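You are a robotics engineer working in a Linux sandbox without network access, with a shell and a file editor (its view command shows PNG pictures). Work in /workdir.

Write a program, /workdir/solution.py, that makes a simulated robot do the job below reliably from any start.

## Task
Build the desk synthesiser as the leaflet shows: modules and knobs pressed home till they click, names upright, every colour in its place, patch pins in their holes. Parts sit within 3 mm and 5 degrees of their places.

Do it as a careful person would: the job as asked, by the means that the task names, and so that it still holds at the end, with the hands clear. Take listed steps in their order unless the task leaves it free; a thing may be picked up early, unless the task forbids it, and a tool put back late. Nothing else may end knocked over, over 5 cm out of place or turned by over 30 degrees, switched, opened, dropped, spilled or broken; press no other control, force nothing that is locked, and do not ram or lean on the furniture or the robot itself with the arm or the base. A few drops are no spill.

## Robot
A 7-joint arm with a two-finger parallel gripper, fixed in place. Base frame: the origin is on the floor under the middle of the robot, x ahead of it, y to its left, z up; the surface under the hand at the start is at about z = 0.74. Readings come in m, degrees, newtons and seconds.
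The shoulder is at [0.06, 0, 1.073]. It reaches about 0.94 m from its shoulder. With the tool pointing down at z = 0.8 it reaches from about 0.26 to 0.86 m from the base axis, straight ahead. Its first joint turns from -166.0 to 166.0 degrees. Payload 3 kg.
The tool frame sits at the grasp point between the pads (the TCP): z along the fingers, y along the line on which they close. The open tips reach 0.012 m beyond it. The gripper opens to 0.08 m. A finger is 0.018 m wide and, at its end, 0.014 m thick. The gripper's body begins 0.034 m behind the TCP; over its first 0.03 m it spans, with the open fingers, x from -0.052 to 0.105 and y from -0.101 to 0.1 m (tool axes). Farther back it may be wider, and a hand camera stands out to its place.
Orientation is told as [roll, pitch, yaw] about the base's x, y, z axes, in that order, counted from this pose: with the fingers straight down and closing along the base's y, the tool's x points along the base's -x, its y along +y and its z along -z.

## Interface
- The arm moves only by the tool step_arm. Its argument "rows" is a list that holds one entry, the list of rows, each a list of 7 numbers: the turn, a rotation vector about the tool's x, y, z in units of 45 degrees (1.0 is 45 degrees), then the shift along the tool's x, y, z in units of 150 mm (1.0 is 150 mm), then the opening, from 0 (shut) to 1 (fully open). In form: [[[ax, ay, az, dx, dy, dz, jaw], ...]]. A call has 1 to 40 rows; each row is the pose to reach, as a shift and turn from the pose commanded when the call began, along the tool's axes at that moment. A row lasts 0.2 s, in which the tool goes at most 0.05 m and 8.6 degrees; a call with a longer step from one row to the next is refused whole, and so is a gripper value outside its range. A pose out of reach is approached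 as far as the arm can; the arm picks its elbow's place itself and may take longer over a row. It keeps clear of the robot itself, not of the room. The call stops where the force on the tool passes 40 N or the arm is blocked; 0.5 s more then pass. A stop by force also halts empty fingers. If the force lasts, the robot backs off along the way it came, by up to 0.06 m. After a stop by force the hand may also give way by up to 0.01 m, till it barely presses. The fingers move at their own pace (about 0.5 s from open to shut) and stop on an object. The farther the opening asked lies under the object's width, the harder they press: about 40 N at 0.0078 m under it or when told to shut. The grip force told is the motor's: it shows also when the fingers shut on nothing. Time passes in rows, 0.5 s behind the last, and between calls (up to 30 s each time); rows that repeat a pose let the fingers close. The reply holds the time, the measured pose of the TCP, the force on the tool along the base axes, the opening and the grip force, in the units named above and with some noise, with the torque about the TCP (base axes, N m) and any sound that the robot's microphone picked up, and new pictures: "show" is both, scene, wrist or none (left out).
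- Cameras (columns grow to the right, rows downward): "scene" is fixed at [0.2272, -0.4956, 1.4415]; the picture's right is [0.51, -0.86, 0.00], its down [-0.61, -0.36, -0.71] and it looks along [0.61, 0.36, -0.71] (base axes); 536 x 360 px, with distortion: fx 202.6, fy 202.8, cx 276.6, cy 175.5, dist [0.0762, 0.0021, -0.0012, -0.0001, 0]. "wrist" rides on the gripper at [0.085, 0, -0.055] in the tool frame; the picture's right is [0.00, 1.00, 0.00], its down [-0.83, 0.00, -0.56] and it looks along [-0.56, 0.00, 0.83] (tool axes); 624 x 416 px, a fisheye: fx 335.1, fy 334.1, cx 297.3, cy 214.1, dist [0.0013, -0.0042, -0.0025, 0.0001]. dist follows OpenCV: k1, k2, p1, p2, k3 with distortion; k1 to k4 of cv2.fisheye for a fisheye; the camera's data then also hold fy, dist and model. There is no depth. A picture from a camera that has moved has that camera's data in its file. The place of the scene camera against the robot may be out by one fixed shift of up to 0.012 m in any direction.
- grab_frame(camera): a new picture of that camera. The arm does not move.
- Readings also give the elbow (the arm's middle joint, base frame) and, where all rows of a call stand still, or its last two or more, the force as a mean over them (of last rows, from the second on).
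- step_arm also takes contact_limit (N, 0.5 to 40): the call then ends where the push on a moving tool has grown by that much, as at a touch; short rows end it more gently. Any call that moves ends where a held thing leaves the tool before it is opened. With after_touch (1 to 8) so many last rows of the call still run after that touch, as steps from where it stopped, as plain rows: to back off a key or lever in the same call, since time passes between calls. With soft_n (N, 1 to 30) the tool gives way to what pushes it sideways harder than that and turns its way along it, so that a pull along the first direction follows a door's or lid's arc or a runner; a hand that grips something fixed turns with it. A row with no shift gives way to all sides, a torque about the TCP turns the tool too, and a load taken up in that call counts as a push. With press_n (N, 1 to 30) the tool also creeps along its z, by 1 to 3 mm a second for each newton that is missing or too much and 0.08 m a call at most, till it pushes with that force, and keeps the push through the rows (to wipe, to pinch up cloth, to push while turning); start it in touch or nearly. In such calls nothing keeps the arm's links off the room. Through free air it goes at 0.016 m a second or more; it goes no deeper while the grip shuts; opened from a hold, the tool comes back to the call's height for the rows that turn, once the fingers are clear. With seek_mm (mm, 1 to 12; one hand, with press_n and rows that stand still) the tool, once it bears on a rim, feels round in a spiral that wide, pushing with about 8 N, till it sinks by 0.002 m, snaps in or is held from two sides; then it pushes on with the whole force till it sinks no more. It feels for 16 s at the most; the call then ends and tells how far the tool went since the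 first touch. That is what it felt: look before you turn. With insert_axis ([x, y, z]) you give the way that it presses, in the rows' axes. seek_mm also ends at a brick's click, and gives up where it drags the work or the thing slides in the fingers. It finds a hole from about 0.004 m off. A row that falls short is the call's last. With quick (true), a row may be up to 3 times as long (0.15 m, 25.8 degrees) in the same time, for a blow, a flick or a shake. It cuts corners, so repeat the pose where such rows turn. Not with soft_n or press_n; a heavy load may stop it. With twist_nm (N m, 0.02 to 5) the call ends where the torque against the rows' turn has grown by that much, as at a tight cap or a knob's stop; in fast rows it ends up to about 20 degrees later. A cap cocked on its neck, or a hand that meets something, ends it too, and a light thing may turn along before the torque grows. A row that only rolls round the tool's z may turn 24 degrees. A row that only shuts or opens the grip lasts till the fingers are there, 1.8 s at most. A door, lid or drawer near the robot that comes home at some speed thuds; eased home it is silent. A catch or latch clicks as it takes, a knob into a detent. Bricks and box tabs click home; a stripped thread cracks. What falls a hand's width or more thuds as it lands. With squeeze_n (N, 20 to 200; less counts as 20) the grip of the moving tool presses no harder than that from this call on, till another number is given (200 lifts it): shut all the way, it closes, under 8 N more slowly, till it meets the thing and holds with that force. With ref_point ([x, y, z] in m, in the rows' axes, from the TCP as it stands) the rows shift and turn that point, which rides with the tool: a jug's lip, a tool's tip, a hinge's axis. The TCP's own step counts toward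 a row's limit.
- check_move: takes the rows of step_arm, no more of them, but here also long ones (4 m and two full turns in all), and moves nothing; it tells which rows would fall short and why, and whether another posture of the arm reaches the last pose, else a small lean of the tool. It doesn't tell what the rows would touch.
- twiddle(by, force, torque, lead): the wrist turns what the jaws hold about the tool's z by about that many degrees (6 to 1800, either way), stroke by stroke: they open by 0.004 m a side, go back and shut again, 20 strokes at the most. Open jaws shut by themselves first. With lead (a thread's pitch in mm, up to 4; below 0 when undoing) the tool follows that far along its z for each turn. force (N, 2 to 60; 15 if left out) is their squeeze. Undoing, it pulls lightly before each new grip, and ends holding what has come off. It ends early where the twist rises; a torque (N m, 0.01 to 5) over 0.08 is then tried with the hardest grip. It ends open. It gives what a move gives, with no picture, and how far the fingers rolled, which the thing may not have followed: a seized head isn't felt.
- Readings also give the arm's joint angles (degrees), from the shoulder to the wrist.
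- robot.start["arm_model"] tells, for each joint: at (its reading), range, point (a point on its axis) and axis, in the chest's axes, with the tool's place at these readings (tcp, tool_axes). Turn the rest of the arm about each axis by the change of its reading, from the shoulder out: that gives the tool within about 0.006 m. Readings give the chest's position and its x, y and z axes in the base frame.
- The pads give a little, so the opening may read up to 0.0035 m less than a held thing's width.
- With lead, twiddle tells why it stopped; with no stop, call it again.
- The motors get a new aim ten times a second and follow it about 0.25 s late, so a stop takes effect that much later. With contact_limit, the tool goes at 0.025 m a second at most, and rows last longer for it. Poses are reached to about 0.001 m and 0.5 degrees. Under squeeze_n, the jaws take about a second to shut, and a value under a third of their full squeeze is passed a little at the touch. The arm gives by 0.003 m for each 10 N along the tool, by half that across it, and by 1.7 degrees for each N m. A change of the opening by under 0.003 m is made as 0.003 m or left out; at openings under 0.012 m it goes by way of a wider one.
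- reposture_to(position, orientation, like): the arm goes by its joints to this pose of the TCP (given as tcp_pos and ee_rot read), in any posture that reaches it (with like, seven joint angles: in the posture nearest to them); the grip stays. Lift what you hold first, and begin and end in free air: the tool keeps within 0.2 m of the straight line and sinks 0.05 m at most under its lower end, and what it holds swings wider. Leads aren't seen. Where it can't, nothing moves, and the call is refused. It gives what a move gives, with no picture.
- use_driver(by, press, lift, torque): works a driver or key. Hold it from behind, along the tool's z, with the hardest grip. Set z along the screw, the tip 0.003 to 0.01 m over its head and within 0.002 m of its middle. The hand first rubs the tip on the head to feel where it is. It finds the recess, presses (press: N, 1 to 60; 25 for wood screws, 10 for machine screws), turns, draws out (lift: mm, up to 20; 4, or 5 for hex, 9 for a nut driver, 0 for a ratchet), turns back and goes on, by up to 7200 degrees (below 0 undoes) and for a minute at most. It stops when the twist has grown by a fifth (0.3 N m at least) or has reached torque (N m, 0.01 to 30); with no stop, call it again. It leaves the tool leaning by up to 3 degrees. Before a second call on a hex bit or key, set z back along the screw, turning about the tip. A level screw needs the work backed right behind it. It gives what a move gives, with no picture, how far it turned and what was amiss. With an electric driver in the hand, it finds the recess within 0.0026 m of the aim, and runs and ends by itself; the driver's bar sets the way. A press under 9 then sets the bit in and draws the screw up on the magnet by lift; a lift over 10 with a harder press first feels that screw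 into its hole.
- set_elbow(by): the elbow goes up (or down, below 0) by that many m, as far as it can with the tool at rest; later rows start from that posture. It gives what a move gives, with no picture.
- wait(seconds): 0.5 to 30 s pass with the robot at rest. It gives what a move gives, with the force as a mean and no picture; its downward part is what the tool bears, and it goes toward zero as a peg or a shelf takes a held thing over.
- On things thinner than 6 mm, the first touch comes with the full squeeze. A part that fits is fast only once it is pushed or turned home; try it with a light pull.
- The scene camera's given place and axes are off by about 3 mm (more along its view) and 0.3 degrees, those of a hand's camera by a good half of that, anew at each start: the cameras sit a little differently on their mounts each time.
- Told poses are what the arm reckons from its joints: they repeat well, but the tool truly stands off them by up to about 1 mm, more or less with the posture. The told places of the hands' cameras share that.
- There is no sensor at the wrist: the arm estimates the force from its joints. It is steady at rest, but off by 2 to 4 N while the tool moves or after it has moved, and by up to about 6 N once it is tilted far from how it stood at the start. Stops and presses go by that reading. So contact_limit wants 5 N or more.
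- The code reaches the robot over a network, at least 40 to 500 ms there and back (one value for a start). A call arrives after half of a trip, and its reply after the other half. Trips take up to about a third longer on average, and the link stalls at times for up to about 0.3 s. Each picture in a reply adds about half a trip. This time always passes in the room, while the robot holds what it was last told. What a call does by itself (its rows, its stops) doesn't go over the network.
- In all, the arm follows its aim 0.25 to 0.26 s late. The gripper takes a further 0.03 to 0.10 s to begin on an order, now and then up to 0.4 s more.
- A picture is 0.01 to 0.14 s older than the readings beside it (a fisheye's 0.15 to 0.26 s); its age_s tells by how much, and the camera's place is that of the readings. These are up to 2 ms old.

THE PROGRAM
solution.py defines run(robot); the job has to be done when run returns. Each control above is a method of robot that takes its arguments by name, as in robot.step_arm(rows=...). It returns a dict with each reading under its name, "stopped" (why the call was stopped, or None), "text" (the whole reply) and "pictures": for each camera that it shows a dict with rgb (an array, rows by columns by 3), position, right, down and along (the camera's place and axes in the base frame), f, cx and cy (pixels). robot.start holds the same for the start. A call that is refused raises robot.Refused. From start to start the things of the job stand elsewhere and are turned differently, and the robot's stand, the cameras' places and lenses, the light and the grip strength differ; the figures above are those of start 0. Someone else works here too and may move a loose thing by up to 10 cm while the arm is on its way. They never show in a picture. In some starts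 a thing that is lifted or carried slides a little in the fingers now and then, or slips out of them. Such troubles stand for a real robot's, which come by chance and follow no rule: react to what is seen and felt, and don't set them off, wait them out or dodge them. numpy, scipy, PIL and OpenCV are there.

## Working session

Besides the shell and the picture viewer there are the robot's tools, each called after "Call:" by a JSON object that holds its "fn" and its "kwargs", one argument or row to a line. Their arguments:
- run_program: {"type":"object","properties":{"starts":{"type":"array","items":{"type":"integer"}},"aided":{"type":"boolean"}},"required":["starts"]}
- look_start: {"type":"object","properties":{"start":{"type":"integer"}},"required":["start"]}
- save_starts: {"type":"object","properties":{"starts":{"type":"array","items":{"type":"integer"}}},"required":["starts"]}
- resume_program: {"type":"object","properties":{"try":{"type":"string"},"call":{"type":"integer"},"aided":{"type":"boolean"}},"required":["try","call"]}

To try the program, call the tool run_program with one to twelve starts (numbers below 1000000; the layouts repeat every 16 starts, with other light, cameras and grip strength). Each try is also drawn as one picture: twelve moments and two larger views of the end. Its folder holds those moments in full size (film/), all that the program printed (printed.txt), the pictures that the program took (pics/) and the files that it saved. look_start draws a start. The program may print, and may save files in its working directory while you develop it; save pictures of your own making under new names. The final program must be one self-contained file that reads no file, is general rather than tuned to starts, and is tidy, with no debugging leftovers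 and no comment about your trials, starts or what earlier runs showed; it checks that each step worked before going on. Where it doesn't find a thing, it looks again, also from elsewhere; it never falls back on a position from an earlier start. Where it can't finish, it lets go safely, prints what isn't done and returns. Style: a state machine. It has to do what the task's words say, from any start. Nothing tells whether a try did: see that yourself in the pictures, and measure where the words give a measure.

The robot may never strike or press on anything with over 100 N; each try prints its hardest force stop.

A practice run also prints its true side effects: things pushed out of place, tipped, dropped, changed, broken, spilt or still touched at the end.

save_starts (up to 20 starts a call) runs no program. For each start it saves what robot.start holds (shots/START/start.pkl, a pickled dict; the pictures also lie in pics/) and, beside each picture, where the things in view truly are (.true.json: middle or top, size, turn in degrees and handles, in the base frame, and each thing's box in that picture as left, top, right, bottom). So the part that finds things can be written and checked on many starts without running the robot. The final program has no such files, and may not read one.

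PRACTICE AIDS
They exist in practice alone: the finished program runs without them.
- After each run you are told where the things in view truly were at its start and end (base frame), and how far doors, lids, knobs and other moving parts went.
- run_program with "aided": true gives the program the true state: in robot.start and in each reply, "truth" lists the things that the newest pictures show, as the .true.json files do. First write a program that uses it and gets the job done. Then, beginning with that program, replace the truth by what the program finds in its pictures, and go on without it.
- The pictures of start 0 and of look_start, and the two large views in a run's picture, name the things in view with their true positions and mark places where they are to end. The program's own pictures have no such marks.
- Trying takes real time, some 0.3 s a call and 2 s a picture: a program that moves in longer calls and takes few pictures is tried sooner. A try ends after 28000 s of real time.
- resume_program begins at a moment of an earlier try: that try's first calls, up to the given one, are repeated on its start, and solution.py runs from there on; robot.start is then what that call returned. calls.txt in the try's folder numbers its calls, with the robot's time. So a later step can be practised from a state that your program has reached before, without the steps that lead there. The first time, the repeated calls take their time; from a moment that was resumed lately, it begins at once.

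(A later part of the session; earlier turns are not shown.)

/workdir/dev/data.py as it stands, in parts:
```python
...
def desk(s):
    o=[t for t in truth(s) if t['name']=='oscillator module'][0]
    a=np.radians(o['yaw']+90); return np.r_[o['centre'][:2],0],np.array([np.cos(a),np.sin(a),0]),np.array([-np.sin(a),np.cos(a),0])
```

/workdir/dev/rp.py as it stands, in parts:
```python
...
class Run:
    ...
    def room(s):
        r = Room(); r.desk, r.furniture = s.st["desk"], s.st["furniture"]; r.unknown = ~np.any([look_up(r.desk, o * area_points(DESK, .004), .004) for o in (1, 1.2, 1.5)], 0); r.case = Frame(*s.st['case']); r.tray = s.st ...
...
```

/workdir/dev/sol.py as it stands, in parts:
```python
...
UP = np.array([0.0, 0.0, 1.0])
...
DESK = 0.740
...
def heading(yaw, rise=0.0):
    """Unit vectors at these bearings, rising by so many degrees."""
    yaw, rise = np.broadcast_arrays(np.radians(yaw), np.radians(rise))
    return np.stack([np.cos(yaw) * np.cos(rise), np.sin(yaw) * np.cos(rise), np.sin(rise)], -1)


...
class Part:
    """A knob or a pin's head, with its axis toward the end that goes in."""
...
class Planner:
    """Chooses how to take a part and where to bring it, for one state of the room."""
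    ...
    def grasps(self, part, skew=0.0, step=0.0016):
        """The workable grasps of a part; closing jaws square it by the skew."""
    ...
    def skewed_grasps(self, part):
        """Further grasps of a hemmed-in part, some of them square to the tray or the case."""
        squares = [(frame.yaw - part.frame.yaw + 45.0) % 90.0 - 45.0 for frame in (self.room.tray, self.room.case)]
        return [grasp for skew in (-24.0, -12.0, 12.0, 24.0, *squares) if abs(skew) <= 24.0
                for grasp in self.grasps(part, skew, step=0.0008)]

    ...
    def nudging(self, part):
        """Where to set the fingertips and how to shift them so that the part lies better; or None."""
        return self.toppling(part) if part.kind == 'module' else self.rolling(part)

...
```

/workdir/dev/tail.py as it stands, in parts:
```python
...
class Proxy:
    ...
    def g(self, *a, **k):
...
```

View /workdir/runs/031_start142/film.png

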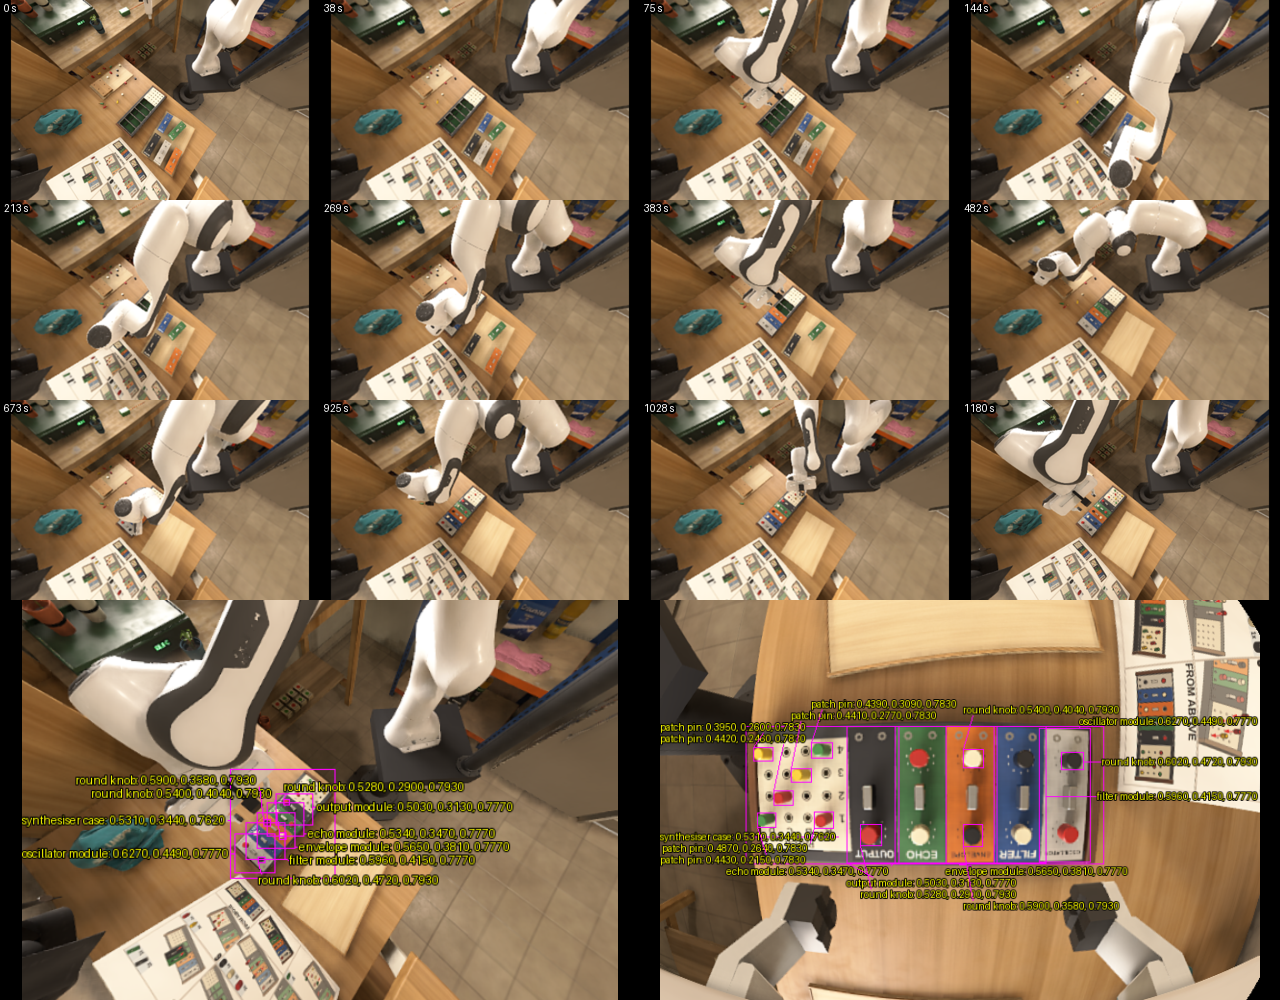

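```bash
cd /workdir && sed -n 1,201p src/30_view.py; ls runs/031_start142/film
```

```text
# ---------------------------------------------------------------------------------- pictures

class View:
    """A picture of the hand camera, with its lens and its corrected place."""

    def __init__(self, picture, opening):
        self.told = picture
        self.focal = np.array([picture['f'], picture['fy']])
        self.middle = np.array([picture['cx'], picture['cy']])
        self.lens = np.append(picture['dist'][::-1], 1.0)
        self.rgb = picture['rgb']
        self.log = np.log(self.blurred(0.7) + 6.0)
        self.relief = shades(self.blurred(0.6) + 8.0) * np.float32([1.5, 1.5, 5])
        self.tints = {}
        self.correct(np.zeros(6))
        self.clear = self.unhidden(opening)

    def blurred(self, pixels):
        return cv2.GaussianBlur(np.float32(self.rgb), (0, 0), pixels)

    def tint(self, colour):
        return self.tints[colour] / np.float32(255)

    def correct(self, mount):
        """Applies the camera's shift and turn on its mount, given in its own axes."""
        axes = np.column_stack([self.told[name] for name in ('right', 'down', 'along')])
        self.position = self.told['position'] + axes @ mount[:3]
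        self.axes = axes @ Rotation.from_rotvec(mount[3:]).as_matrix()

    def balance(self, white):
        """Rates every pixel for every colour, taking this log colour as that of the patch panel."""
        red, light, blue = np.moveaxis(self.log - np.float32(white), -1, 0)
        a, b = red - light, light - blue
        warmth, hue = 0.56 * a + 0.83 * b, 0.83 * a - 0.56 * b
        plain = ramp(np.abs(hue), 0.25, 0.12) * ramp(warmth, -0.4, -0.27)
        paleness = light - 2.5 * np.maximum(warmth, -0.05)
        reflected = 0.6 * np.maximum(surroundings(warmth) - 0.33, 0)
        tints = {
            'red': ramp(a - 0.7 * np.maximum(b, 0), 0.25, 0.45),
            'green': ramp(0.3 * b - a, 0.1, 0.25) * ramp(b, -0.1, 0.05),
            'yellow': ramp(b - 1.5 * a, 0.12, 0.3) * ramp(a, -0.2, -0.05),
            'blue': ramp(-b, 0.22, 0.35) * ramp(a - b, -0.25, -0.05),
            'orange': ramp(a, 0.35, 0.45) * ramp(b, 0.22, 0.34),
            'black': ramp(-light - 5 * np.maximum(warmth, -0.03), 0.5, 0.9) * plain,
            'silver': ramp(warmth, 0.07, 0.01) * ramp(light, -1.0, -0.7) * plain,
            'grey': ramp(warmth, 0.17, 0.07) * plain,
            'cream': (ramp(paleness - surroundings(paleness), 0.05, 0.25) * plain
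                      * ramp(warmth - reflected, 0.24, 0.14) * ramp(light + 3 * warmth, -0.9, -0.55))}
        self.tints = {colour: np.uint8(np.rint(255 * tint)) for colour, tint in tints.items()}

    def unhidden(self, opening):
        """Marks the pixels that show neither the hand nor the rim of the lens."""
        rows, columns = np.indices(self.rgb.shape[:2])
        radius = np.hypot(columns - self.middle[0], rows - self.middle[1]) / self.focal[0]
        clear = ((radius < 1.0) & (rows < self.middle[1] + 0.48 * self.focal[1])).astype(np.uint8)
        clear[[0, 1, -2, -1]] = clear[:, [0, 1, -2, -1]] = 0
        camera_axes = np.column_stack([(0, 1, 0), np.cross(SIGHT, (0, 1, 0)), SIGHT])
        for side in (-1, 1):
            corners = np.concatenate([lattice((-0.013, 0.013), (-0.003, 0.018), (0.015, -0.01)),
                                      lattice((-0.014, 0.014), (0.0, 0.032), (-0.02, -0.04))])
            corners[:, 1] = side * (corners[:, 1] + opening / 2)
            pixels = self.through_lens((corners - CAMERA) @ camera_axes)
            cv2.fillConvexPoly(clear, cv2.convexHull(pixels.astype(np.int32)), 0)
        return clear

    def through_lens(self, rays):
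        across = np.hypot(rays[..., 0], rays[..., 1]) + 1e-12
        angle = np.arctan2(across, rays[..., 2])
        scale = angle * np.polyval(self.lens, angle ** 2) / across
        return rays[..., :2] * scale[..., None] * self.focal + self.middle

    def project(self, points):
        return self.through_lens((points - self.position) @ self.axes)

    def on_level(self, pixels, z):
        """Where the rays through these pixels meet the height z."""
        flat = (np.asarray(pixels, float) - self.middle) / self.focal
        radius = np.linalg.norm(flat, axis=-1, keepdims=True)
        angle = radius / np.polyval(self.lens, radius ** 2)
        rays = np.concatenate([unit(flat) * np.sin(angle), np.cos(angle)], -1) @ self.axes.T
        return self.position + rays * (z - self.position[2]) / np.minimum(rays[..., 2:], -0.05)

    def sees(self, points):
        return sample(self.clear, self.project(points), cv2.INTER_NEAREST) > 0

    def plan(self, image, frame, half, step):
        """The image laid on the frame's plane, rows along its y, and where that is in sight."""
        x, y = plan_axes(half, step)
        pixels = self.project(spread(frame.row, np.stack(np.meshgrid(x, y), -1).reshape(-1, 2)))
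        pixels = pixels.reshape(len(y), len(x), 2)
        return sample(image, pixels), sample(self.clear, pixels, cv2.INTER_NEAREST) > 0


def sample(image, pixels, method=cv2.INTER_LINEAR):
    shape = pixels.shape[:-1]
    flat = pixels.reshape(-1, 2).astype(np.float32)
    padded = np.pad(flat, ((0, -len(flat) % 256), (0, 0))).reshape(-1, 256, 2)
    values = cv2.remap(image, padded, None, method)
    return values.reshape(-1, *image.shape[2:])[:len(flat)].reshape(*shape, *image.shape[2:])


def surroundings(image):
    """The median round each pixel, for values between -3.3 and 0.9."""
    return (np.float32(cv2.medianBlur(np.uint8(np.clip(200 + 60 * image, 0, 255)), 61)) - 200) / 60


def ramp(value, low, high):
    return np.clip((value - low) / (high - low), 0, 1)


def shades(rgb):
    """Redness, yellowness and a little of the brightness; light and shadow change them little."""
    red, green, blue = np.moveaxis(np.log(rgb + 6.0), -1, 0)
    return np.stack([red - green, green - blue, 0.2 * green], -1).astype(np.float32)


def plan_axes(half, step):
    return [step * np.arange(-round(h / step), round(h / step) + 1) for h in half]


class Drawing:
    """A plan of a thing, painted from boxes and discs, to be matched against pictures."""

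    def __init__(self, half, step, ground):
        self.half, self.step = np.array(half), step
        self.x, self.y = np.meshgrid(*plan_axes(half, step))
        self.image = np.tile(np.float32(ground), (*self.x.shape, 1))

    def paint(self, depth, colour):
        share = np.clip(0.5 + depth / (1.5 * self.step), 0, 1)[..., None]
        self.image += np.float32(share * (np.array(colour) - self.image))

    def box(self, x, y, half, colour):
        self.paint(np.minimum(half[0] - abs(self.x - x), half[1] - abs(self.y - y)), colour)

    def disc(self, x, y, radius, colour):
        self.paint(radius - np.hypot(self.x - x, self.y - y), colour)

    def match(self, view, frame, half, turns):
        """The best match in the view round the frame, as its score and its pose."""
        blur = 0.4 * self.step * view.focal[0] / np.linalg.norm(view.position - frame.at())
        plan, seen = view.plan(view.blurred(blur), frame, half, self.step)
        plan, pattern = shades(plan), shades(self.image)
        best = (0.0, frame)
        if seen.mean() < 0.2:
            return best
        mean = plan[seen].mean(0)
        plan[~seen] = mean
        size = plan.shape[1::-1]
        middle = (np.array(size) - 1) / 2
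        for turn in turns:
            turned = cv2.warpAffine(plan, cv2.getRotationMatrix2D(tuple(middle), float(turn), 1.0),
                                    size, borderValue=mean.tolist())
            scores = cv2.matchTemplate(turned, pattern, cv2.TM_CCOEFF_NORMED)
            _, score, _, corner = cv2.minMaxLoc(np.nan_to_num(scores))
            if best[0] < score < 0.999:
                offset = (corner + (np.array(self.x.shape[::-1]) - 1) / 2 - middle) * self.step
                turned_frame = replace(frame, yaw=frame.yaw + turn)
                best = (score, Frame(*turned_frame.at(*offset), turned_frame.yaw))
        return best


def search(views, draw, z):
    """Poses at the height z of the thing that draw(step) paints, with scores, the best first."""
    coarse, fine = draw(0.005), draw(0.002)
    found = []
    for view in views:
        frame = Frame(*view.on_level(view.middle - (0, 30), z), 0.0)
        _, frame = coarse.match(view, frame, (0.5, 0.5), np.arange(0, 360, 5))
        found.append(fine.match(view, frame, fine.half + 0.03, np.arange(-4, 5)))
    return sorted(found, key=lambda item: -item[0])


def edge_score(views, points, normals, slack, weights=1.0):
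    """How sharply the pictures change across these points; one score for each row of points."""
    total, count = 0.0, 0.0
    for view in views:
        pixel = np.linalg.norm(points.reshape(-1, 3)[0] - view.position) / view.focal[0]
        step = normals * (pixel + slack)
        outside, inside = view.project(points + step), view.project(points - step)
        change = np.linalg.norm(sample(view.relief, outside) - sample(view.relief, inside), axis=-1)
        seen = sample(view.clear, outside, cv2.INTER_NEAREST) * weights
        total = total + (seen * change / (change + 0.25)).sum(-1)
        count = count + seen.sum(-1)
    return total / (count + 0.05 * points.shape[-2])


def tint_score(views, points, *colours):
    """The share of these points that has one of the colours; one score for each row of points."""
    total, count = 0.0, 1e-6
    for view in views:
        pixels = view.project(points)
        seen = sample(view.clear, pixels, cv2.INTER_NEAREST)
        tint = np.max([sample(view.tints[colour], pixels) for colour in colours], 0)
        total = total + (seen * tint).sum(-1) / 255
        count = count + seen.sum(-1)
    return total / count


00_0s.png
01_38s.png
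02_75s.png
03_144s.png
04_213s.png
05_269s.png
06_383s.png
07_482s.png
08_673s.png
09_925s.png
10_1028s.png
11_1180s.png
```

```bash
cd /workdir/dev && cat > t_reach.py <<'E'
from rp import *
R=Run('031_start141'); room=R.room(); room.furniture[:]=DESK; room.unknown[:]=False; room.desk[:]=1; K=R.K
print('shoulder',K.shoulder,'limits',np.degrees(K.limits).round())
for name,kind,ax,z in (('standing knob','knob',-UP,DESK+.0085),('knob radial','knob',heading(0),DESK+.008),('knob across','knob',heading(90),DESK+.008),('pin tip out','pin',heading(0),DESK+.006),('pin tip in','pin',heading(180),DESK+.006),('pin 45','pin',heading(45),DESK+.006),('pin across','pin',heading(90),DESK+.006)):
    out=[]
    for r in np.arange(.80,.91,.01):
        c=np.array([K.shoulder[0]+r,-0.05,z]); p=Part(kind,'red',c,ax); room.loose=[p]; P=Planner(K,room,p)
        G=P.grasps(p)
        if not G and not p.standing: G=P.skewed_grasps(p)
        out.append(f'{r:.2f}:'+(f'{max(g.value for g in G):.1f}' if G else 'n' if not p.standing and P.nudging(p) else '-'))
    print(name.ljust(14),*out)
E
OMP_NUM_THREADS=1 python t_reach.py; grep -h -B0 "part " ../runs/029_start115/log.txt | grep black.knob | tail -4; cat ../runs/029_start115/printed.txt
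```

```text
shoulder [ 0.0599 -0.0003  1.073 ] limits [[-164.  -99. -164.    6. -164.  -33. -209.]
 [ 164.   99.  164.  174.  164.  179.  119.]]
standing knob  0.80:2.4 0.81:2.2 0.82:2.2 0.83:2.1 0.84:2.1 0.85:2.0 0.86:1.9 0.87:1.8 0.88:1.6 0.89:- 0.90:-
knob radial    0.80:2.6 0.81:2.6 0.82:2.6 0.83:2.6 0.84:2.6 0.85:2.5 0.86:2.4 0.87:2.2 0.88:2.0 0.89:1.6 0.90:-
knob across    0.80:2.2 0.81:2.2 0.82:2.2 0.83:2.1 0.84:2.1 0.85:2.1 0.86:2.1 0.87:2.0 0.88:1.8 0.89:- 0.90:-
pin tip out    0.80:2.6 0.81:2.6 0.82:2.5 0.83:2.4 0.84:2.2 0.85:2.1 0.86:1.9 0.87:1.8 0.88:1.7 0.89:1.4 0.90:-
pin tip in     0.80:2.6 0.81:2.6 0.82:2.5 0.83:2.4 0.84:2.2 0.85:2.1 0.86:1.9 0.87:1.8 0.88:1.7 0.89:1.4 0.90:-
pin 45         0.80:2.6 0.81:2.5 0.82:2.3 0.83:2.0 0.84:1.8 0.85:1.7 0.86:1.5 0.87:1.1 0.88:- 0.89:- 0.90:-
pin across     0.80:2.1 0.81:2.0 0.82:2.0 0.83:1.9 0.84:1.9 0.85:1.9 0.86:1.8 0.87:1.7 0.88:1.5 0.89:- 0.90:-
  part black knob [0.9336 0.2037 0.7485] ax[-0. -0. -1.] q0.66 f4
  part black knob [0.9335 0.2035 0.7485] ax[-0. -0. -1.] q0.65 f4
  part black knob [0.9335 0.2035 0.7485] ax[-0. -0. -1.] q0.65 f5
  part black knob [0.9335 0.2035 0.7485] ax[-0. -0. -1.] q0.65 f5
Not done: the upper knob of the envelope module.
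fitted 19 calls 578 real 2681 MB 454 pops 1 missed@170 gone@173 give_up_part@190 give_up_part@195 give_up_part@197 give_up_part@201 give_up_part@206 search_again@206 search_again@231 search_again@252 gone@269 search_again@269 gone@454 give_up_part@489 give_up_part@493 give_up_part@497 give_up_part@502 search_again@502 give_up_part@535 give_up_part@539 give_up_part@543 give_up_part@548 search_again@548
```

Call:
{"fn": "run_program", "kwargs": {
  "starts": [149,150,151,152,153,154,155,156,157,158,159,160]
}}

```text
start 149: the program ran to its end; ended at 1141 s after 404 calls; force stops 0; side effects: none; picture: runs/032_start149/film.png
truly, at the start (base frame, m): synthesiser case middle [0.481, 0.347, 0.762], turned 69.0 degrees; patch pin middle [0.734, 0.297, 0.746], turned -174.0 degrees; patch pin middle [0.855, 0.085, 0.746], turned 135.0 degrees; patch pin middle [0.81, 0.052, 0.746], turned -18.0 degrees; patch pin middle [0.703, 0.261, 0.746], turned 84.0 degrees; patch pin middle [0.696, -0.002, 0.752], turned -20.0 degrees; oscillator module middle [0.32, 0.597, 0.769], turned -43.0 degrees; filter module middle [0.273, 0.436, 0.769], turned -43.0 degrees; envelope module middle [0.265, 0.648, 0.769], turned -43.0 degrees; echo module middle [0.186, 0.507, 0.769], turned -46.0 degrees; output module middle [0.375, 0.546, 0.769], turned -43.0 degrees; round knob middle [0.501, 0.085, 0.748], turned -30.0 degrees; round knob middle [0.654, 0.059, 0.754], turned 155.0 degrees; round knob middle [0.703, -0.098, 0.748], turned -123.0 degrees; round knob middle [0.59, 0.18, 0.748], turned -27.0 degrees; round knob middle [0.691, 0.022, 0.754], turned 118.0 degrees
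truly, at the end (base frame, m): synthesiser case middle [0.482, 0.347, 0.762], turned 69.0 degrees; patch pin middle [0.53, 0.47, 0.783], turned 86.0 degrees; patch pin middle [0.494, 0.437, 0.783], turned -22.0 degrees; patch pin middle [0.579, 0.474, 0.783], turned 53.0 degrees; patch pin middle [0.542, 0.441, 0.783], turned -92.0 degrees; patch pin middle [0.555, 0.412, 0.783], turned -35.0 degrees; patch pin middle [0.517, 0.498, 0.783], turned 40.0 degrees; oscillator module middle [0.43, 0.214, 0.777], turned 69.0 degrees; filter module middle [0.447, 0.257, 0.777], turned 69.0 degrees; envelope module middle [0.463, 0.3, 0.777], turned 68.0 degrees; echo module middle [0.48, 0.343, 0.777], turned 69.0 degrees; output module middle [0.497, 0.386, 0.777], turned 69.0 degrees; round knob middle [0.398, 0.227, 0.793], turned -26.0 degrees; round knob middle [0.462, 0.202, 0.793], turned 151.0 degrees; round knob middle [0.495, 0.288, 0.793], turned -143.0 degrees; round knob middle [0.432, 0.313, 0.793], turned -28.0 degrees
truly, parts that move: kitchen scale tare button slides from 0 (shut) to 2 (open) mm: -0 at the start, -0 to -0 on the way, -0 at the end
fitted 20 calls 405 real 1804 MB 451 pops 0 after_slip@297 after_slip@325 search_again@352

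start 150: the program ran to its end; ended at 930 s after 437 calls; force stops 4, the hardest at 40 N; side effects: none; picture: runs/032_start150/film.png
truly, at the start (base frame, m): synthesiser case middle [0.443, 0.308, 0.762], turned -46.0 degrees; patch pin middle [0.722, 0.238, 0.746], turned -109.0 degrees; patch pin middle [0.719, 0.04, 0.746], turned 166.0 degrees; patch pin middle [0.673, 0.239, 0.754], turned 70.0 degrees; patch pin middle [0.799, 0.19, 0.746], turned 10.0 degrees; patch pin middle [0.625, 0.3, 0.746], turned -161.0 degrees; oscillator module middle [0.264, 0.606, 0.769], turned -45.0 degrees; filter module middle [0.21, 0.447, 0.769], turned -45.0 degrees; envelope module middle [0.211, 0.659, 0.769], turned -45.0 degrees; echo module middle [0.118, 0.541, 0.77], turned -100.0 degrees; output module middle [0.317, 0.553, 0.769], turned -45.0 degrees; round knob middle [0.616, 0.1, 0.754], turned -168.0 degrees; round knob middle [0.598, 0.053, 0.754], turned 45.0 degrees; round knob middle [0.527, -0.016, 0.748], turned 57.0 degrees; round knob middle [0.447, 0.096, 0.748], turned -146.0 degrees; round knob middle [0.668, -0.008, 0.748], turned -126.0 degrees
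truly, at the end (base frame, m): synthesiser case middle [0.443, 0.308, 0.762], turned -46.0 degrees; patch pin middle [0.535, 0.215, 0.783], turned -166.0 degrees; patch pin middle [0.52, 0.261, 0.783], turned -165.0 degrees; patch pin middle [0.519, 0.167, 0.783], turned 118.0 degrees; patch pin middle [0.504, 0.215, 0.783], turned -121.0 degrees; patch pin middle [0.473, 0.215, 0.783], turned 119.0 degrees; patch pin middle [0.566, 0.214, 0.783], turned -133.0 degrees; oscillator module middle [0.343, 0.41, 0.777], turned -45.0 degrees; filter module middle [0.375, 0.377, 0.777], turned -46.0 degrees; envelope module middle [0.408, 0.344, 0.777], turned -46.0 degrees; echo module middle [0.44, 0.311, 0.777], turned -46.0 degrees; output module middle [0.472, 0.278, 0.777], turned -46.0 degrees; round knob middle [0.367, 0.434, 0.793], turned -164.0 degrees; round knob middle [0.319, 0.386, 0.793], turned 44.0 degrees; round knob middle [0.4, 0.401, 0.793], turned 61.0 degrees; round knob middle [0.351, 0.353, 0.793], turned -147.0 degrees
truly, parts that move: kitchen scale tare button slides from 0 (shut) to 2 (open) mm: -0 at the start, -0 to -0 on the way, -0 at the end
fitted 20 calls 438 real 1596 MB 452 pops 1 missed@205 gone@207 search_again@223 unwind@414 back_off@417

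start 151: the program ran to its end; ended at 1082 s after 423 calls; force stops 0; side effects: none; picture: runs/032_start151/film.png
truly, at the start (base frame, m): synthesiser case middle [0.309, 0.431, 0.762], turned 51.0 degrees; patch pin middle [0.581, 0.285, 0.752], turned 135.0 degrees; patch pin middle [0.66, 0.068, 0.746], turned 122.0 degrees; patch pin middle [0.546, 0.396, 0.746], turned -8.0 degrees; patch pin middle [0.679, 0.205, 0.764], turned -45.0 degrees; patch pin middle [0.506, 0.367, 0.746], turned 136.0 degrees; oscillator module middle [0.202, 0.7, 0.769], turned -44.0 degrees; filter module middle [0.151, 0.54, 0.769], turned -44.0 degrees; envelope module middle [0.148, 0.752, 0.769], turned -44.0 degrees; echo module middle [0.042, 0.622, 0.769], turned -41.0 degrees; output module middle [0.256, 0.647, 0.769], turned -44.0 degrees; round knob middle [0.446, 0.098, 0.754], turned 29.0 degrees; round knob middle [0.532, 0.036, 0.754], turned 163.0 degrees; round knob middle [0.732, 0.17, 0.748], turned 37.0 degrees; round knob middle [0.497, 0.012, 0.748], turned 92.0 degrees; round knob middle [0.698, 0.156, 0.748], turned -112.0 degrees
truly, at the end (base frame, m): synthesiser case middle [0.309, 0.43, 0.762], turned 51.0 degrees; patch pin middle [0.392, 0.534, 0.783], turned -115.0 degrees; patch pin middle [0.347, 0.513, 0.783], turned -19.0 degrees; patch pin middle [0.395, 0.503, 0.783], turned 172.0 degrees; patch pin middle [0.44, 0.523, 0.783], turned -95.0 degrees; patch pin middle [0.399, 0.472, 0.783], turned 7.0 degrees; patch pin middle [0.388, 0.564, 0.783], turned 36.0 degrees; oscillator module middle [0.221, 0.319, 0.777], turned 51.0 degrees; filter module middle [0.249, 0.355, 0.777], turned 52.0 degrees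; envelope module middle [0.278, 0.391, 0.777], turned 52.0 degrees; echo module middle [0.307, 0.427, 0.777], turned 51.0 degrees; output module middle [0.335, 0.463, 0.777], turned 51.0 degrees; round knob middle [0.194, 0.341, 0.793], turned 32.0 degrees; round knob middle [0.276, 0.334, 0.793], turned 166.0 degrees; round knob middle [0.223, 0.377, 0.793], turned -57.0 degrees; round knob middle [0.247, 0.298, 0.793], turned -36.0 degrees
fitted 20 calls 424 real 1921 MB 453 pops 0 after_slip@139 noentry@205 search_again@405

start 152: the program ran to its end; ended at 1388 s after 447 calls; force stops 2, the hardest at 40 N; side effects: none; picture: runs/032_start152/film.png
truly, at the start (base frame, m): synthesiser case middle [0.481, 0.405, 0.762], turned -102.0 degrees; patch pin middle [0.752, 0.343, 0.746], turned 115.0 degrees; patch pin middle [0.732, 0.147, 0.752], turned -94.0 degrees; patch pin middle [0.759, 0.157, 0.752], turned -121.0 degrees; patch pin middle [0.699, 0.351, 0.746], turned -28.0 degrees; patch pin middle [0.82, 0.205, 0.764], turned -45.0 degrees; patch pin middle [0.737, 0.386, 0.746], turned -63.0 degrees; oscillator module middle [0.335, 0.683, 0.769], turned -46.0 degrees; filter module middle [0.28, 0.525, 0.769], turned -46.0 degrees; envelope module middle [0.283, 0.737, 0.769], turned -46.0 degrees; echo module middle [0.175, 0.632, 0.769], turned -46.0 degrees; output module middle [0.387, 0.629, 0.769], turned -46.0 degrees; round knob middle [0.663, 0.174, 0.754], turned 69.0 degrees; round knob middle [0.689, 0.119, 0.754], turned 99.0 degrees; round knob middle [0.651, 0.0, 0.748], turned 97.0 degrees; round knob middle [0.633, 0.159, 0.754], turned 45.0 degrees
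truly, at the end (base frame, m): synthesiser case middle [0.48, 0.404, 0.762], turned -102.0 degrees; patch pin middle [0.452, 0.274, 0.783], turned -172.0 degrees; patch pin middle [0.483, 0.313, 0.783], turned -149.0 degrees; patch pin middle [0.404, 0.262, 0.783], turned -39.0 degrees; patch pin middle [0.435, 0.301, 0.783], turned -147.0 degrees; patch pin middle [0.468, 0.248, 0.783], turned 3.0 degrees; patch pin middle [0.419, 0.327, 0.783], turned 66.0 degrees; oscillator module middle [0.35, 0.679, 0.768], turned -53.0 degrees; filter module middle [0.501, 0.497, 0.777], turned -103.0 degrees; envelope module middle [0.491, 0.452, 0.777], turned -102.0 degrees; echo module middle [0.481, 0.408, 0.777], turned -102.0 degrees; output module middle [0.471, 0.363, 0.777], turned -102.0 degrees; round knob middle [0.664, 0.173, 0.754], turned 69.0 degrees; round knob middle [0.689, 0.118, 0.754], turned 98.0 degrees; round knob middle [0.534, 0.49, 0.793], turned 140.0 degrees; round knob middle [0.524, 0.445, 0.793], turned 48.0 degrees
Not done: the oscillator module.
Not done: the upper knob of the oscillator module.
Not done: the lower knob of the oscillator module.
fitted 17 calls 448 real 2272 MB 450 pops 0 after_slip@40 give_up_part@48 gone@52 gone@56 gone@59 gone@61 give_up_part@63 give_up_part@65 missed@71 gone@74 unwind@76 missed@84 gone@86 give_up_part@88 gone@90 press_home@148 unseen@157 after_slip@177 after_slip@322 search_again@347 gone@389 gone@391 unwind@393 missed@401 give_up_part@405

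start 153: the program ran to its end; ended at 980 s after 369 calls; force stops 1, the hardest at 40 N; side effects: none; picture: runs/032_start153/film.png
truly, at the start (base frame, m): synthesiser case middle [0.685, -0.069, 0.762], turned 8.0 degrees; patch pin middle [0.836, -0.379, 0.746], turned -9.0 degrees; patch pin middle [0.725, -0.385, 0.764], turned -90.0 degrees; patch pin middle [0.665, -0.454, 0.746], turned -87.0 degrees; patch pin middle [0.86, -0.269, 0.746], turned -92.0 degrees; patch pin middle [0.655, -0.318, 0.752], turned -172.0 degrees; oscillator module middle [0.74, 0.295, 0.769], turned -90.0 degrees; filter module middle [0.653, 0.094, 0.763], turned 124.0 degrees; envelope module middle [0.74, 0.37, 0.769], turned -90.0 degrees; echo module middle [0.585, 0.346, 0.769], turned -88.0 degrees; output module middle [0.74, 0.22, 0.769], turned -90.0 degrees; round knob middle [0.61, -0.204, 0.748], turned 7.0 degrees; round knob middle [0.627, -0.355, 0.754], turned -171.0 degrees; round knob middle [0.56, -0.385, 0.754], turned 0.0 degrees; round knob middle [0.535, -0.203, 0.748], turned -7.0 degrees; round knob middle [0.532, -0.334, 0.754], turned 68.0 degrees
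truly, at the end (base frame, m): synthesiser case middle [0.684, -0.069, 0.762], turned 8.0 degrees; patch pin middle [0.815, -0.052, 0.783], turned -67.0 degrees; patch pin middle [0.769, -0.036, 0.783], turned -97.0 degrees; patch pin middle [0.843, -0.092, 0.783], turned 114.0 degrees; patch pin middle [0.796, -0.076, 0.783], turned -171.0 degrees; patch pin middle [0.778, -0.101, 0.783], turned 161.0 degrees; patch pin middle [0.834, -0.026, 0.783], turned 24.0 degrees; oscillator module middle [0.543, -0.088, 0.777], turned 8.0 degrees; filter module middle [0.589, -0.082, 0.777], turned 8.0 degrees; envelope module middle [0.635, -0.076, 0.777], turned 8.0 degrees; echo module middle [0.68, -0.07, 0.777], turned 8.0 degrees; output module middle [0.726, -0.064, 0.777], turned 7.0 degrees; round knob middle [0.685, -0.103, 0.793], turned -3.0 degrees; round knob middle [0.548, -0.122, 0.793], turned 160.0 degrees; round knob middle [0.676, -0.036, 0.793], turned -38.0 degrees; round knob middle [0.63, -0.042, 0.793], turned -1.0 degrees
truly, parts that move: kitchen scale tare button slides from 0 (shut) to 2 (open) mm: -0 at the start, -0 to -0 on the way, -0 at the end
fitted 20 calls 370 real 1669 MB 452 pops 0 search_again@347 unwind@352

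start 154: the program ran to its end; ended at 913 s after 380 calls; force stops 1, the hardest at 40 N; side effects: none; picture: runs/032_start154/film.png
truly, at the start (base frame, m): synthesiser case middle [0.441, 0.335, 0.762], turned -50.0 degrees; patch pin middle [0.789, 0.248, 0.746], turned 93.0 degrees; patch pin middle [0.705, 0.066, 0.752], turned 64.0 degrees; patch pin middle [0.73, 0.018, 0.746], turned -101.0 degrees; patch pin middle [0.732, 0.263, 0.746], turned -178.0 degrees; patch pin middle [0.75, 0.134, 0.764], turned -45.0 degrees; patch pin middle [0.661, 0.315, 0.746], turned 0.0 degrees; oscillator module middle [0.252, 0.599, 0.769], turned -48.0 degrees; filter module middle [0.192, 0.443, 0.769], turned -48.0 degrees; envelope module middle [0.202, 0.655, 0.769], turned -48.0 degrees; echo module middle [0.127, 0.503, 0.769], turned 157.0 degrees; output module middle [0.303, 0.544, 0.769], turned -48.0 degrees; round knob middle [0.49, 0.125, 0.748], turned 128.0 degrees; round knob middle [0.598, 0.053, 0.754], turned 45.0 degrees; round knob middle [0.598, -0.018, 0.754], turned 45.0 degrees; round knob middle [0.447, 0.082, 0.748], turned 88.0 degrees
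truly, at the end (base frame, m): synthesiser case middle [0.44, 0.334, 0.762], turned -50.0 degrees; patch pin middle [0.514, 0.28, 0.783], turned -137.0 degrees; patch pin middle [0.526, 0.233, 0.783], turned -153.0 degrees; patch pin middle [0.494, 0.236, 0.783], turned 165.0 degrees; patch pin middle [0.505, 0.188, 0.783], turned -177.0 degrees; patch pin middle [0.557, 0.23, 0.783], turned -124.0 degrees; patch pin middle [0.464, 0.238, 0.783], turned 104.0 degrees; oscillator module middle [0.349, 0.442, 0.777], turned -50.0 degrees; filter module middle [0.379, 0.407, 0.777], turned -49.0 degrees; envelope module middle [0.408, 0.372, 0.777], turned -50.0 degrees; echo module middle [0.438, 0.337, 0.777], turned -50.0 degrees; output module middle [0.467, 0.302, 0.777], turned -50.0 degrees; round knob middle [0.412, 0.315, 0.793], turned 127.0 degrees; round knob middle [0.323, 0.42, 0.793], turned 41.0 degrees; round knob middle [0.464, 0.359, 0.793], turned 40.0 degrees; round knob middle [0.434, 0.394, 0.793], turned 82.0 degrees
fitted 20 calls 381 real 1608 MB 453 pops 0

start 155: the program ran to its end; ended at 1046 s after 399 calls; force stops 1, the hardest at 40 N; side effects: none; picture: runs/032_start155/film.png
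truly, at the start (base frame, m): synthesiser case middle [0.576, 0.377, 0.762], turned 52.0 degrees; patch pin middle [0.761, 0.342, 0.746], turned -163.0 degrees; patch pin middle [0.857, 0.116, 0.752], turned -136.0 degrees; patch pin middle [0.836, 0.144, 0.752], turned 49.0 degrees; patch pin middle [0.772, 0.222, 0.746], turned 142.0 degrees; patch pin middle [0.809, 0.076, 0.752], turned -60.0 degrees; patch pin middle [0.779, 0.288, 0.746], turned -112.0 degrees; oscillator module middle [0.448, 0.641, 0.769], turned -35.0 degrees; filter module middle [0.422, 0.475, 0.769], turned -35.0 degrees; envelope module middle [0.386, 0.684, 0.769], turned -35.0 degrees; echo module middle [0.332, 0.543, 0.769], turned -122.0 degrees; output module middle [0.509, 0.598, 0.769], turned -35.0 degrees; round knob middle [0.698, 0.199, 0.748], turned 35.0 degrees; round knob middle [0.774, 0.088, 0.754], turned 45.0 degrees; round knob middle [0.772, -0.011, 0.754], turned -35.0 degrees; round knob middle [0.812, 0.175, 0.754], turned 145.0 degrees
truly, at the end (base frame, m): synthesiser case middle [0.576, 0.376, 0.762], turned 52.0 degrees; patch pin middle [0.658, 0.479, 0.783], turned -144.0 degrees; patch pin middle [0.614, 0.459, 0.783], turned 36.0 degrees; patch pin middle [0.662, 0.449, 0.783], turned 129.0 degrees; patch pin middle [0.707, 0.47, 0.783], turned 96.0 degrees; patch pin middle [0.666, 0.418, 0.783], turned -129.0 degrees; patch pin middle [0.655, 0.511, 0.783], turned 27.0 degrees; oscillator module middle [0.488, 0.265, 0.777], turned 51.0 degrees; filter module middle [0.517, 0.301, 0.777], turned 51.0 degrees; envelope module middle [0.545, 0.337, 0.777], turned 51.0 degrees; echo module middle [0.574, 0.373, 0.777], turned 52.0 degrees;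 output module middle [0.602, 0.409, 0.777], turned 51.0 degrees; round knob middle [0.6, 0.352, 0.793], turned 41.0 degrees; round knob middle [0.515, 0.244, 0.793], turned 52.0 degrees; round knob middle [0.572, 0.316, 0.793], turned 6.0 degrees; round knob middle [0.519, 0.359, 0.793], turned 108.0 degrees
fitted 20 calls 400 real 1769 MB 451 pops 0 back_off@230 give_up_part@231 nudge@246 search_again@262

start 156: the program ran to its end; ended at 966 s after 392 calls; force stops 1, the hardest at 40 N; side effects: none; picture: runs/032_start156/film.png
truly, at the start (base frame, m): synthesiser case middle [0.519, 0.405, 0.762], turned -46.0 degrees; patch pin middle [0.706, 0.432, 0.746], turned -73.0 degrees; patch pin middle [0.823, 0.123, 0.756], turned -75.0 degrees; patch pin middle [0.75, 0.205, 0.764], turned -45.0 degrees; patch pin middle [0.803, 0.324, 0.746], turned 25.0 degrees; patch pin middle [0.82, 0.278, 0.746], turned 17.0 degrees; oscillator module middle [0.32, 0.671, 0.769], turned -46.0 degrees; filter module middle [0.265, 0.513, 0.769], turned -46.0 degrees; envelope module middle [0.268, 0.725, 0.769], turned -46.0 degrees; echo module middle [0.203, 0.598, 0.769], turned -139.0 degrees; output module middle [0.372, 0.618, 0.769], turned -46.0 degrees; round knob middle [0.562, 0.197, 0.748], turned 57.0 degrees; round knob middle [0.666, 0.137, 0.754], turned 129.0 degrees; round knob middle [0.669, 0.023, 0.754], turned -44.0 degrees; round knob middle [0.626, 0.215, 0.748], turned 27.0 degrees; round knob middle [0.633, 0.088, 0.754], turned 45.0 degrees
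truly, at the end (base frame, m): synthesiser case middle [0.519, 0.404, 0.762], turned -46.0 degrees; patch pin middle [0.596, 0.356, 0.783], turned 135.0 degrees; patch pin middle [0.61, 0.31, 0.783], turned 149.0 degrees; patch pin middle [0.579, 0.31, 0.783], turned -46.0 degrees; patch pin middle [0.594, 0.263, 0.783], turned 89.0 degrees; patch pin middle [0.548, 0.311, 0.783], turned 74.0 degrees; patch pin middle [0.641, 0.308, 0.783], turned 121.0 degrees; oscillator module middle [0.42, 0.507, 0.777], turned -46.0 degrees; filter module middle [0.452, 0.474, 0.777], turned -46.0 degrees; envelope module middle [0.484, 0.44, 0.777], turned -46.0 degrees; echo module middle [0.516, 0.407, 0.777], turned -46.0 degrees; output module middle [0.548, 0.374, 0.777], turned -46.0 degrees; round knob middle [0.572, 0.398, 0.793], turned 62.0 degrees; round knob middle [0.396, 0.483, 0.793], turned 126.0 degrees; round knob middle [0.541, 0.431, 0.793], turned -109.0 degrees; round knob middle [0.509, 0.464, 0.793], turned -21.0 degrees
fitted 20 calls 393 real 1646 MB 452 pops 0 missed@364

start 157: the program ran to its end; ended at 1070 s after 444 calls; force stops 0; side effects: none; picture: runs/032_start157/film.png
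truly, at the start (base frame, m): synthesiser case middle [0.565, 0.35, 0.762], turned -44.0 degrees; patch pin middle [0.872, 0.261, 0.746], turned 53.0 degrees; patch pin middle [0.845, 0.099, 0.75], turned 50.0 degrees; patch pin middle [0.785, 0.17, 0.764], turned -45.0 degrees; patch pin middle [0.744, 0.352, 0.746], turned -85.0 degrees; patch pin middle [0.69, 0.013, 0.752], turned 100.0 degrees; patch pin middle [0.842, 0.319, 0.746], turned 147.0 degrees; oscillator module middle [0.35, 0.626, 0.769], turned -45.0 degrees; filter module middle [0.297, 0.467, 0.769], turned -45.0 degrees; envelope module middle [0.297, 0.679, 0.769], turned -45.0 degrees; echo module middle [0.233, 0.537, 0.769], turned -63.0 degrees; output module middle [0.403, 0.573, 0.769], turned -45.0 degrees; round knob middle [0.673, 0.159, 0.754], turned 114.0 degrees; round knob middle [0.704, 0.088, 0.754], turned 45.0 degrees; round knob middle [0.906, 0.131, 0.748], turned -137.0 degrees; round knob middle [0.576, 0.195, 0.748], turned 114.0 degrees
truly, at the end (base frame, m): synthesiser case middle [0.565, 0.35, 0.762], turned -44.0 degrees; patch pin middle [0.645, 0.305, 0.783], turned -103.0 degrees; patch pin middle [0.66, 0.259, 0.783], turned 147.0 degrees; patch pin middle [0.63, 0.258, 0.783], turned -44.0 degrees; patch pin middle [0.646, 0.212, 0.783], turned -119.0 degrees; patch pin middle [0.692, 0.26, 0.783], turned -87.0 degrees; patch pin middle [0.598, 0.257, 0.783], turned 90.0 degrees; oscillator module middle [0.463, 0.448, 0.777], turned -44.0 degrees; filter module middle [0.496, 0.416, 0.777], turned -44.0 degrees; envelope module middle [0.529, 0.384, 0.777], turned -44.0 degrees; echo module middle [0.563, 0.353, 0.777], turned -43.0 degrees; output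 module middle [0.596, 0.321, 0.777], turned -44.0 degrees; round knob middle [0.539, 0.328, 0.793], turned 113.0 degrees; round knob middle [0.439, 0.423, 0.793], turned 50.0 degrees; round knob middle [0.519, 0.441, 0.793], turned -14.0 degrees; round knob middle [0.473, 0.392, 0.793], turned 119.0 degrees
fitted 20 calls 445 real 1806 MB 452 pops 0 search_again@190 missed@257 gone@261 unwind@418 back_off@421

start 158: the program ran to its end; ended at 1165 s after 430 calls; force stops 0; side effects: none; picture: runs/032_start158/film.png
truly, at the start (base frame, m): synthesiser case middle [0.531, 0.344, 0.762], turned -132.0 degrees; patch pin middle [0.8, 0.3, 0.746], turned 130.0 degrees; patch pin middle [0.844, -0.016, 0.746], turned 71.0 degrees; patch pin middle [0.885, 0.03, 0.746], turned -59.0 degrees; patch pin middle [0.721, 0.267, 0.746], turned 178.0 degrees; patch pin middle [0.805, -0.028, 0.746], turned 150.0 degrees; patch pin middle [0.832, 0.277, 0.746], turned -99.0 degrees; oscillator module middle [0.409, 0.609, 0.769], turned -35.0 degrees; filter module middle [0.383, 0.443, 0.769], turned -35.0 degrees; envelope module middle [0.348, 0.652, 0.769], turned -35.0 degrees; echo module middle [0.31, 0.495, 0.769], turned -50.0 degrees; output module middle [0.47, 0.565, 0.769], turned -35.0 degrees; round knob middle [0.674, 0.121, 0.748], turned -153.0 degrees; round knob middle [0.739, 0.053, 0.754], turned 45.0 degrees; round knob middle [0.724, -0.036, 0.754], turned 144.0 degrees; round knob middle [0.601, 0.085, 0.748], turned 11.0 degrees
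truly, at the end (base frame, m): synthesiser case middle [0.529, 0.343, 0.762], turned -132.0 degrees; patch pin middle [0.486, 0.263, 0.783], turned -163.0 degrees; patch pin middle [0.44, 0.245, 0.783], turned 147.0 degrees; patch pin middle [0.393, 0.258, 0.783], turned 146.0 degrees; patch pin middle [0.439, 0.276, 0.783], turned 154.0 degrees; patch pin middle [0.437, 0.307, 0.783], turned -179.0 degrees; patch pin middle [0.441, 0.214, 0.783], turned -71.0 degrees; oscillator module middle [0.624, 0.448, 0.777], turned -132.0 degrees; filter module middle [0.593, 0.414, 0.777], turned -132.0 degrees; envelope module middle [0.562, 0.38, 0.777], turned -132.0 degrees; echo module middle [0.531, 0.346, 0.777], turned -132.0 degrees; output module middle [0.5, 0.312, 0.777], turned -132.0 degrees; round knob middle [0.526, 0.289, 0.793], turned -151.0 degrees; round knob middle [0.568, 0.436, 0.793], turned 48.0 degrees; round knob middle [0.537, 0.402, 0.793], turned -179.0 degrees; round knob middle [0.588, 0.357, 0.793], turned 21.0 degrees
truly, parts that move: kitchen scale tare button slides from 0 (shut) to 2 (open) mm: -0 at the start, -0 to -0 on the way, -0 at the end; heated propagator lamp switch turns from 0 (shut) to 48 (open) degrees: -0 at the start, -0 to -0 on the way, -0 at the end; heated propagator warmth selector turns from 0 (shut) to 150 (open) degrees: 0 at the start, 0 to 0 on the way, 0 at the end
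fitted 20 calls 431 real 1868 MB 452 pops 0 after_slip@84 missed@195 gone@197 search_again@197 unwind@294

start 159: the program ran to its end; ended at 913 s after 387 calls; force stops 1, the hardest at 40 N; side effects: none; picture: runs/032_start159/film.png
truly, at the start (base frame, m): synthesiser case middle [0.64, -0.135, 0.762], turned -90.0 degrees; patch pin middle [0.743, -0.24, 0.746], turned -33.0 degrees; patch pin middle [0.626, -0.513, 0.754], turned -165.0 degrees; patch pin middle [0.648, -0.437, 0.752], turned 162.0 degrees; patch pin middle [0.751, -0.31, 0.746], turned -127.0 degrees; patch pin middle [0.774, -0.498, 0.756], turned 97.0 degrees; patch pin middle [0.831, -0.32, 0.746], turned 36.0 degrees; oscillator module middle [0.69, 0.195, 0.769], turned -90.0 degrees; filter module middle [0.54, 0.12, 0.769], turned -90.0 degrees; envelope module middle [0.69, 0.27, 0.769], turned -90.0 degrees; echo module middle [0.54, 0.27, 0.769], turned -90.0 degrees; output module middle [0.69, 0.12, 0.769], turned -90.0 degrees; round knob middle [0.574, -0.373, 0.754], turned -132.0 degrees; round knob middle [0.56, -0.435, 0.754], turned 0.0 degrees; round knob middle [0.503, -0.456, 0.754], turned -80.0 degrees; round knob middle [0.459, -0.301, 0.748], turned 29.0 degrees
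truly, at the end (base frame, m): synthesiser case middle [0.64, -0.135, 0.762], turned -90.0 degrees; patch pin middle [0.64, -0.267, 0.783], turned 94.0 degrees; patch pin middle [0.662, -0.222, 0.783], turned 156.0 degrees; patch pin middle [0.617, -0.244, 0.783], turned 76.0 degrees; patch pin middle [0.596, -0.289, 0.783], turned 153.0 degrees; patch pin middle [0.595, -0.223, 0.783], turned -171.0 degrees; patch pin middle [0.662, -0.289, 0.783], turned -164.0 degrees; oscillator module middle [0.64, 0.007, 0.777], turned -90.0 degrees; filter module middle [0.64, -0.039, 0.777], turned -90.0 degrees; envelope module middle [0.64, -0.085, 0.777], turned -90.0 degrees; echo module middle [0.64, -0.131, 0.777], turned -90.0 degrees; output module middle [0.64, -0.177, 0.777], turned -90.0 degrees; round knob middle [0.674, 0.007, 0.793], turned -131.0 degrees; round knob middle [0.606, -0.039, 0.793], turned 0.0 degrees; round knob middle [0.674, -0.131, 0.793], turned -73.0 degrees; round knob middle [0.674, -0.085, 0.793], turned 26.0 degrees
fitted 20 calls 388 real 1561 MB 453 pops 0 noentry@245

start 160: the program ran to its end; ended at 1058 s after 423 calls; force stops 1, the hardest at 40 N; side effects: none; picture: runs/032_start160/film.png
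truly, at the start (base frame, m): synthesiser case middle [0.468, 0.357, 0.762], turned -142.0 degrees; patch pin middle [0.766, 0.283, 0.746], turned 30.0 degrees; patch pin middle [0.868, 0.085, 0.746], turned -34.0 degrees; patch pin middle [0.798, 0.046, 0.749], turned 24.0 degrees; patch pin middle [0.774, 0.211, 0.752], turned 59.0 degrees; patch pin middle [0.859, 0.167, 0.746], turned -140.0 degrees; patch pin middle [0.861, 0.208, 0.746], turned 16.0 degrees; oscillator module middle [0.324, 0.59, 0.769], turned -48.0 degrees; filter module middle [0.264, 0.434, 0.769], turned -48.0 degrees; envelope module middle [0.274, 0.646, 0.769], turned -48.0 degrees; echo module middle [0.163, 0.544, 0.769], turned -48.0 degrees; output module middle [0.375, 0.535, 0.769], turned -48.0 degrees; round knob middle [0.624, 0.224, 0.748], turned 118.0 degrees; round knob middle [0.668, 0.053, 0.754], turned 45.0 degrees; round knob middle [0.616, 0.001, 0.754], turned -123.0 degrees; round knob middle [0.507, 0.128, 0.748], turned 110.0 degrees
truly, at the end (base frame, m): synthesiser case middle [0.468, 0.357, 0.762], turned -142.0 degrees; patch pin middle [0.412, 0.286, 0.783], turned -154.0 degrees; patch pin middle [0.363, 0.276, 0.783], turned -162.0 degrees; patch pin middle [0.368, 0.307, 0.783], turned 112.0 degrees; patch pin middle [0.32, 0.298, 0.783], turned 23.0 degrees; patch pin middle [0.371, 0.338, 0.783], turned -88.0 degrees; patch pin middle [0.36, 0.246, 0.783], turned -172.0 degrees; oscillator module middle [0.581, 0.443, 0.777], turned -142.0 degrees; filter module middle [0.544, 0.415, 0.777], turned -142.0 degrees; envelope module middle [0.508, 0.387, 0.777], turned -142.0 degrees; echo module middle [0.472, 0.359, 0.777], turned -142.0 degrees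; output module middle [0.435, 0.331, 0.777], turned -142.0 degrees; round knob middle [0.456, 0.304, 0.793], turned 104.0 degrees; round knob middle [0.524, 0.442, 0.793], turned 37.0 degrees; round knob middle [0.492, 0.332, 0.793], turned -126.0 degrees; round knob middle [0.529, 0.36, 0.793], turned 102.0 degrees
fitted 20 calls 424 real 1793 MB 453 pops 1 missed@46 gone@48 after_slip@55 missed@346 nudge@348
```

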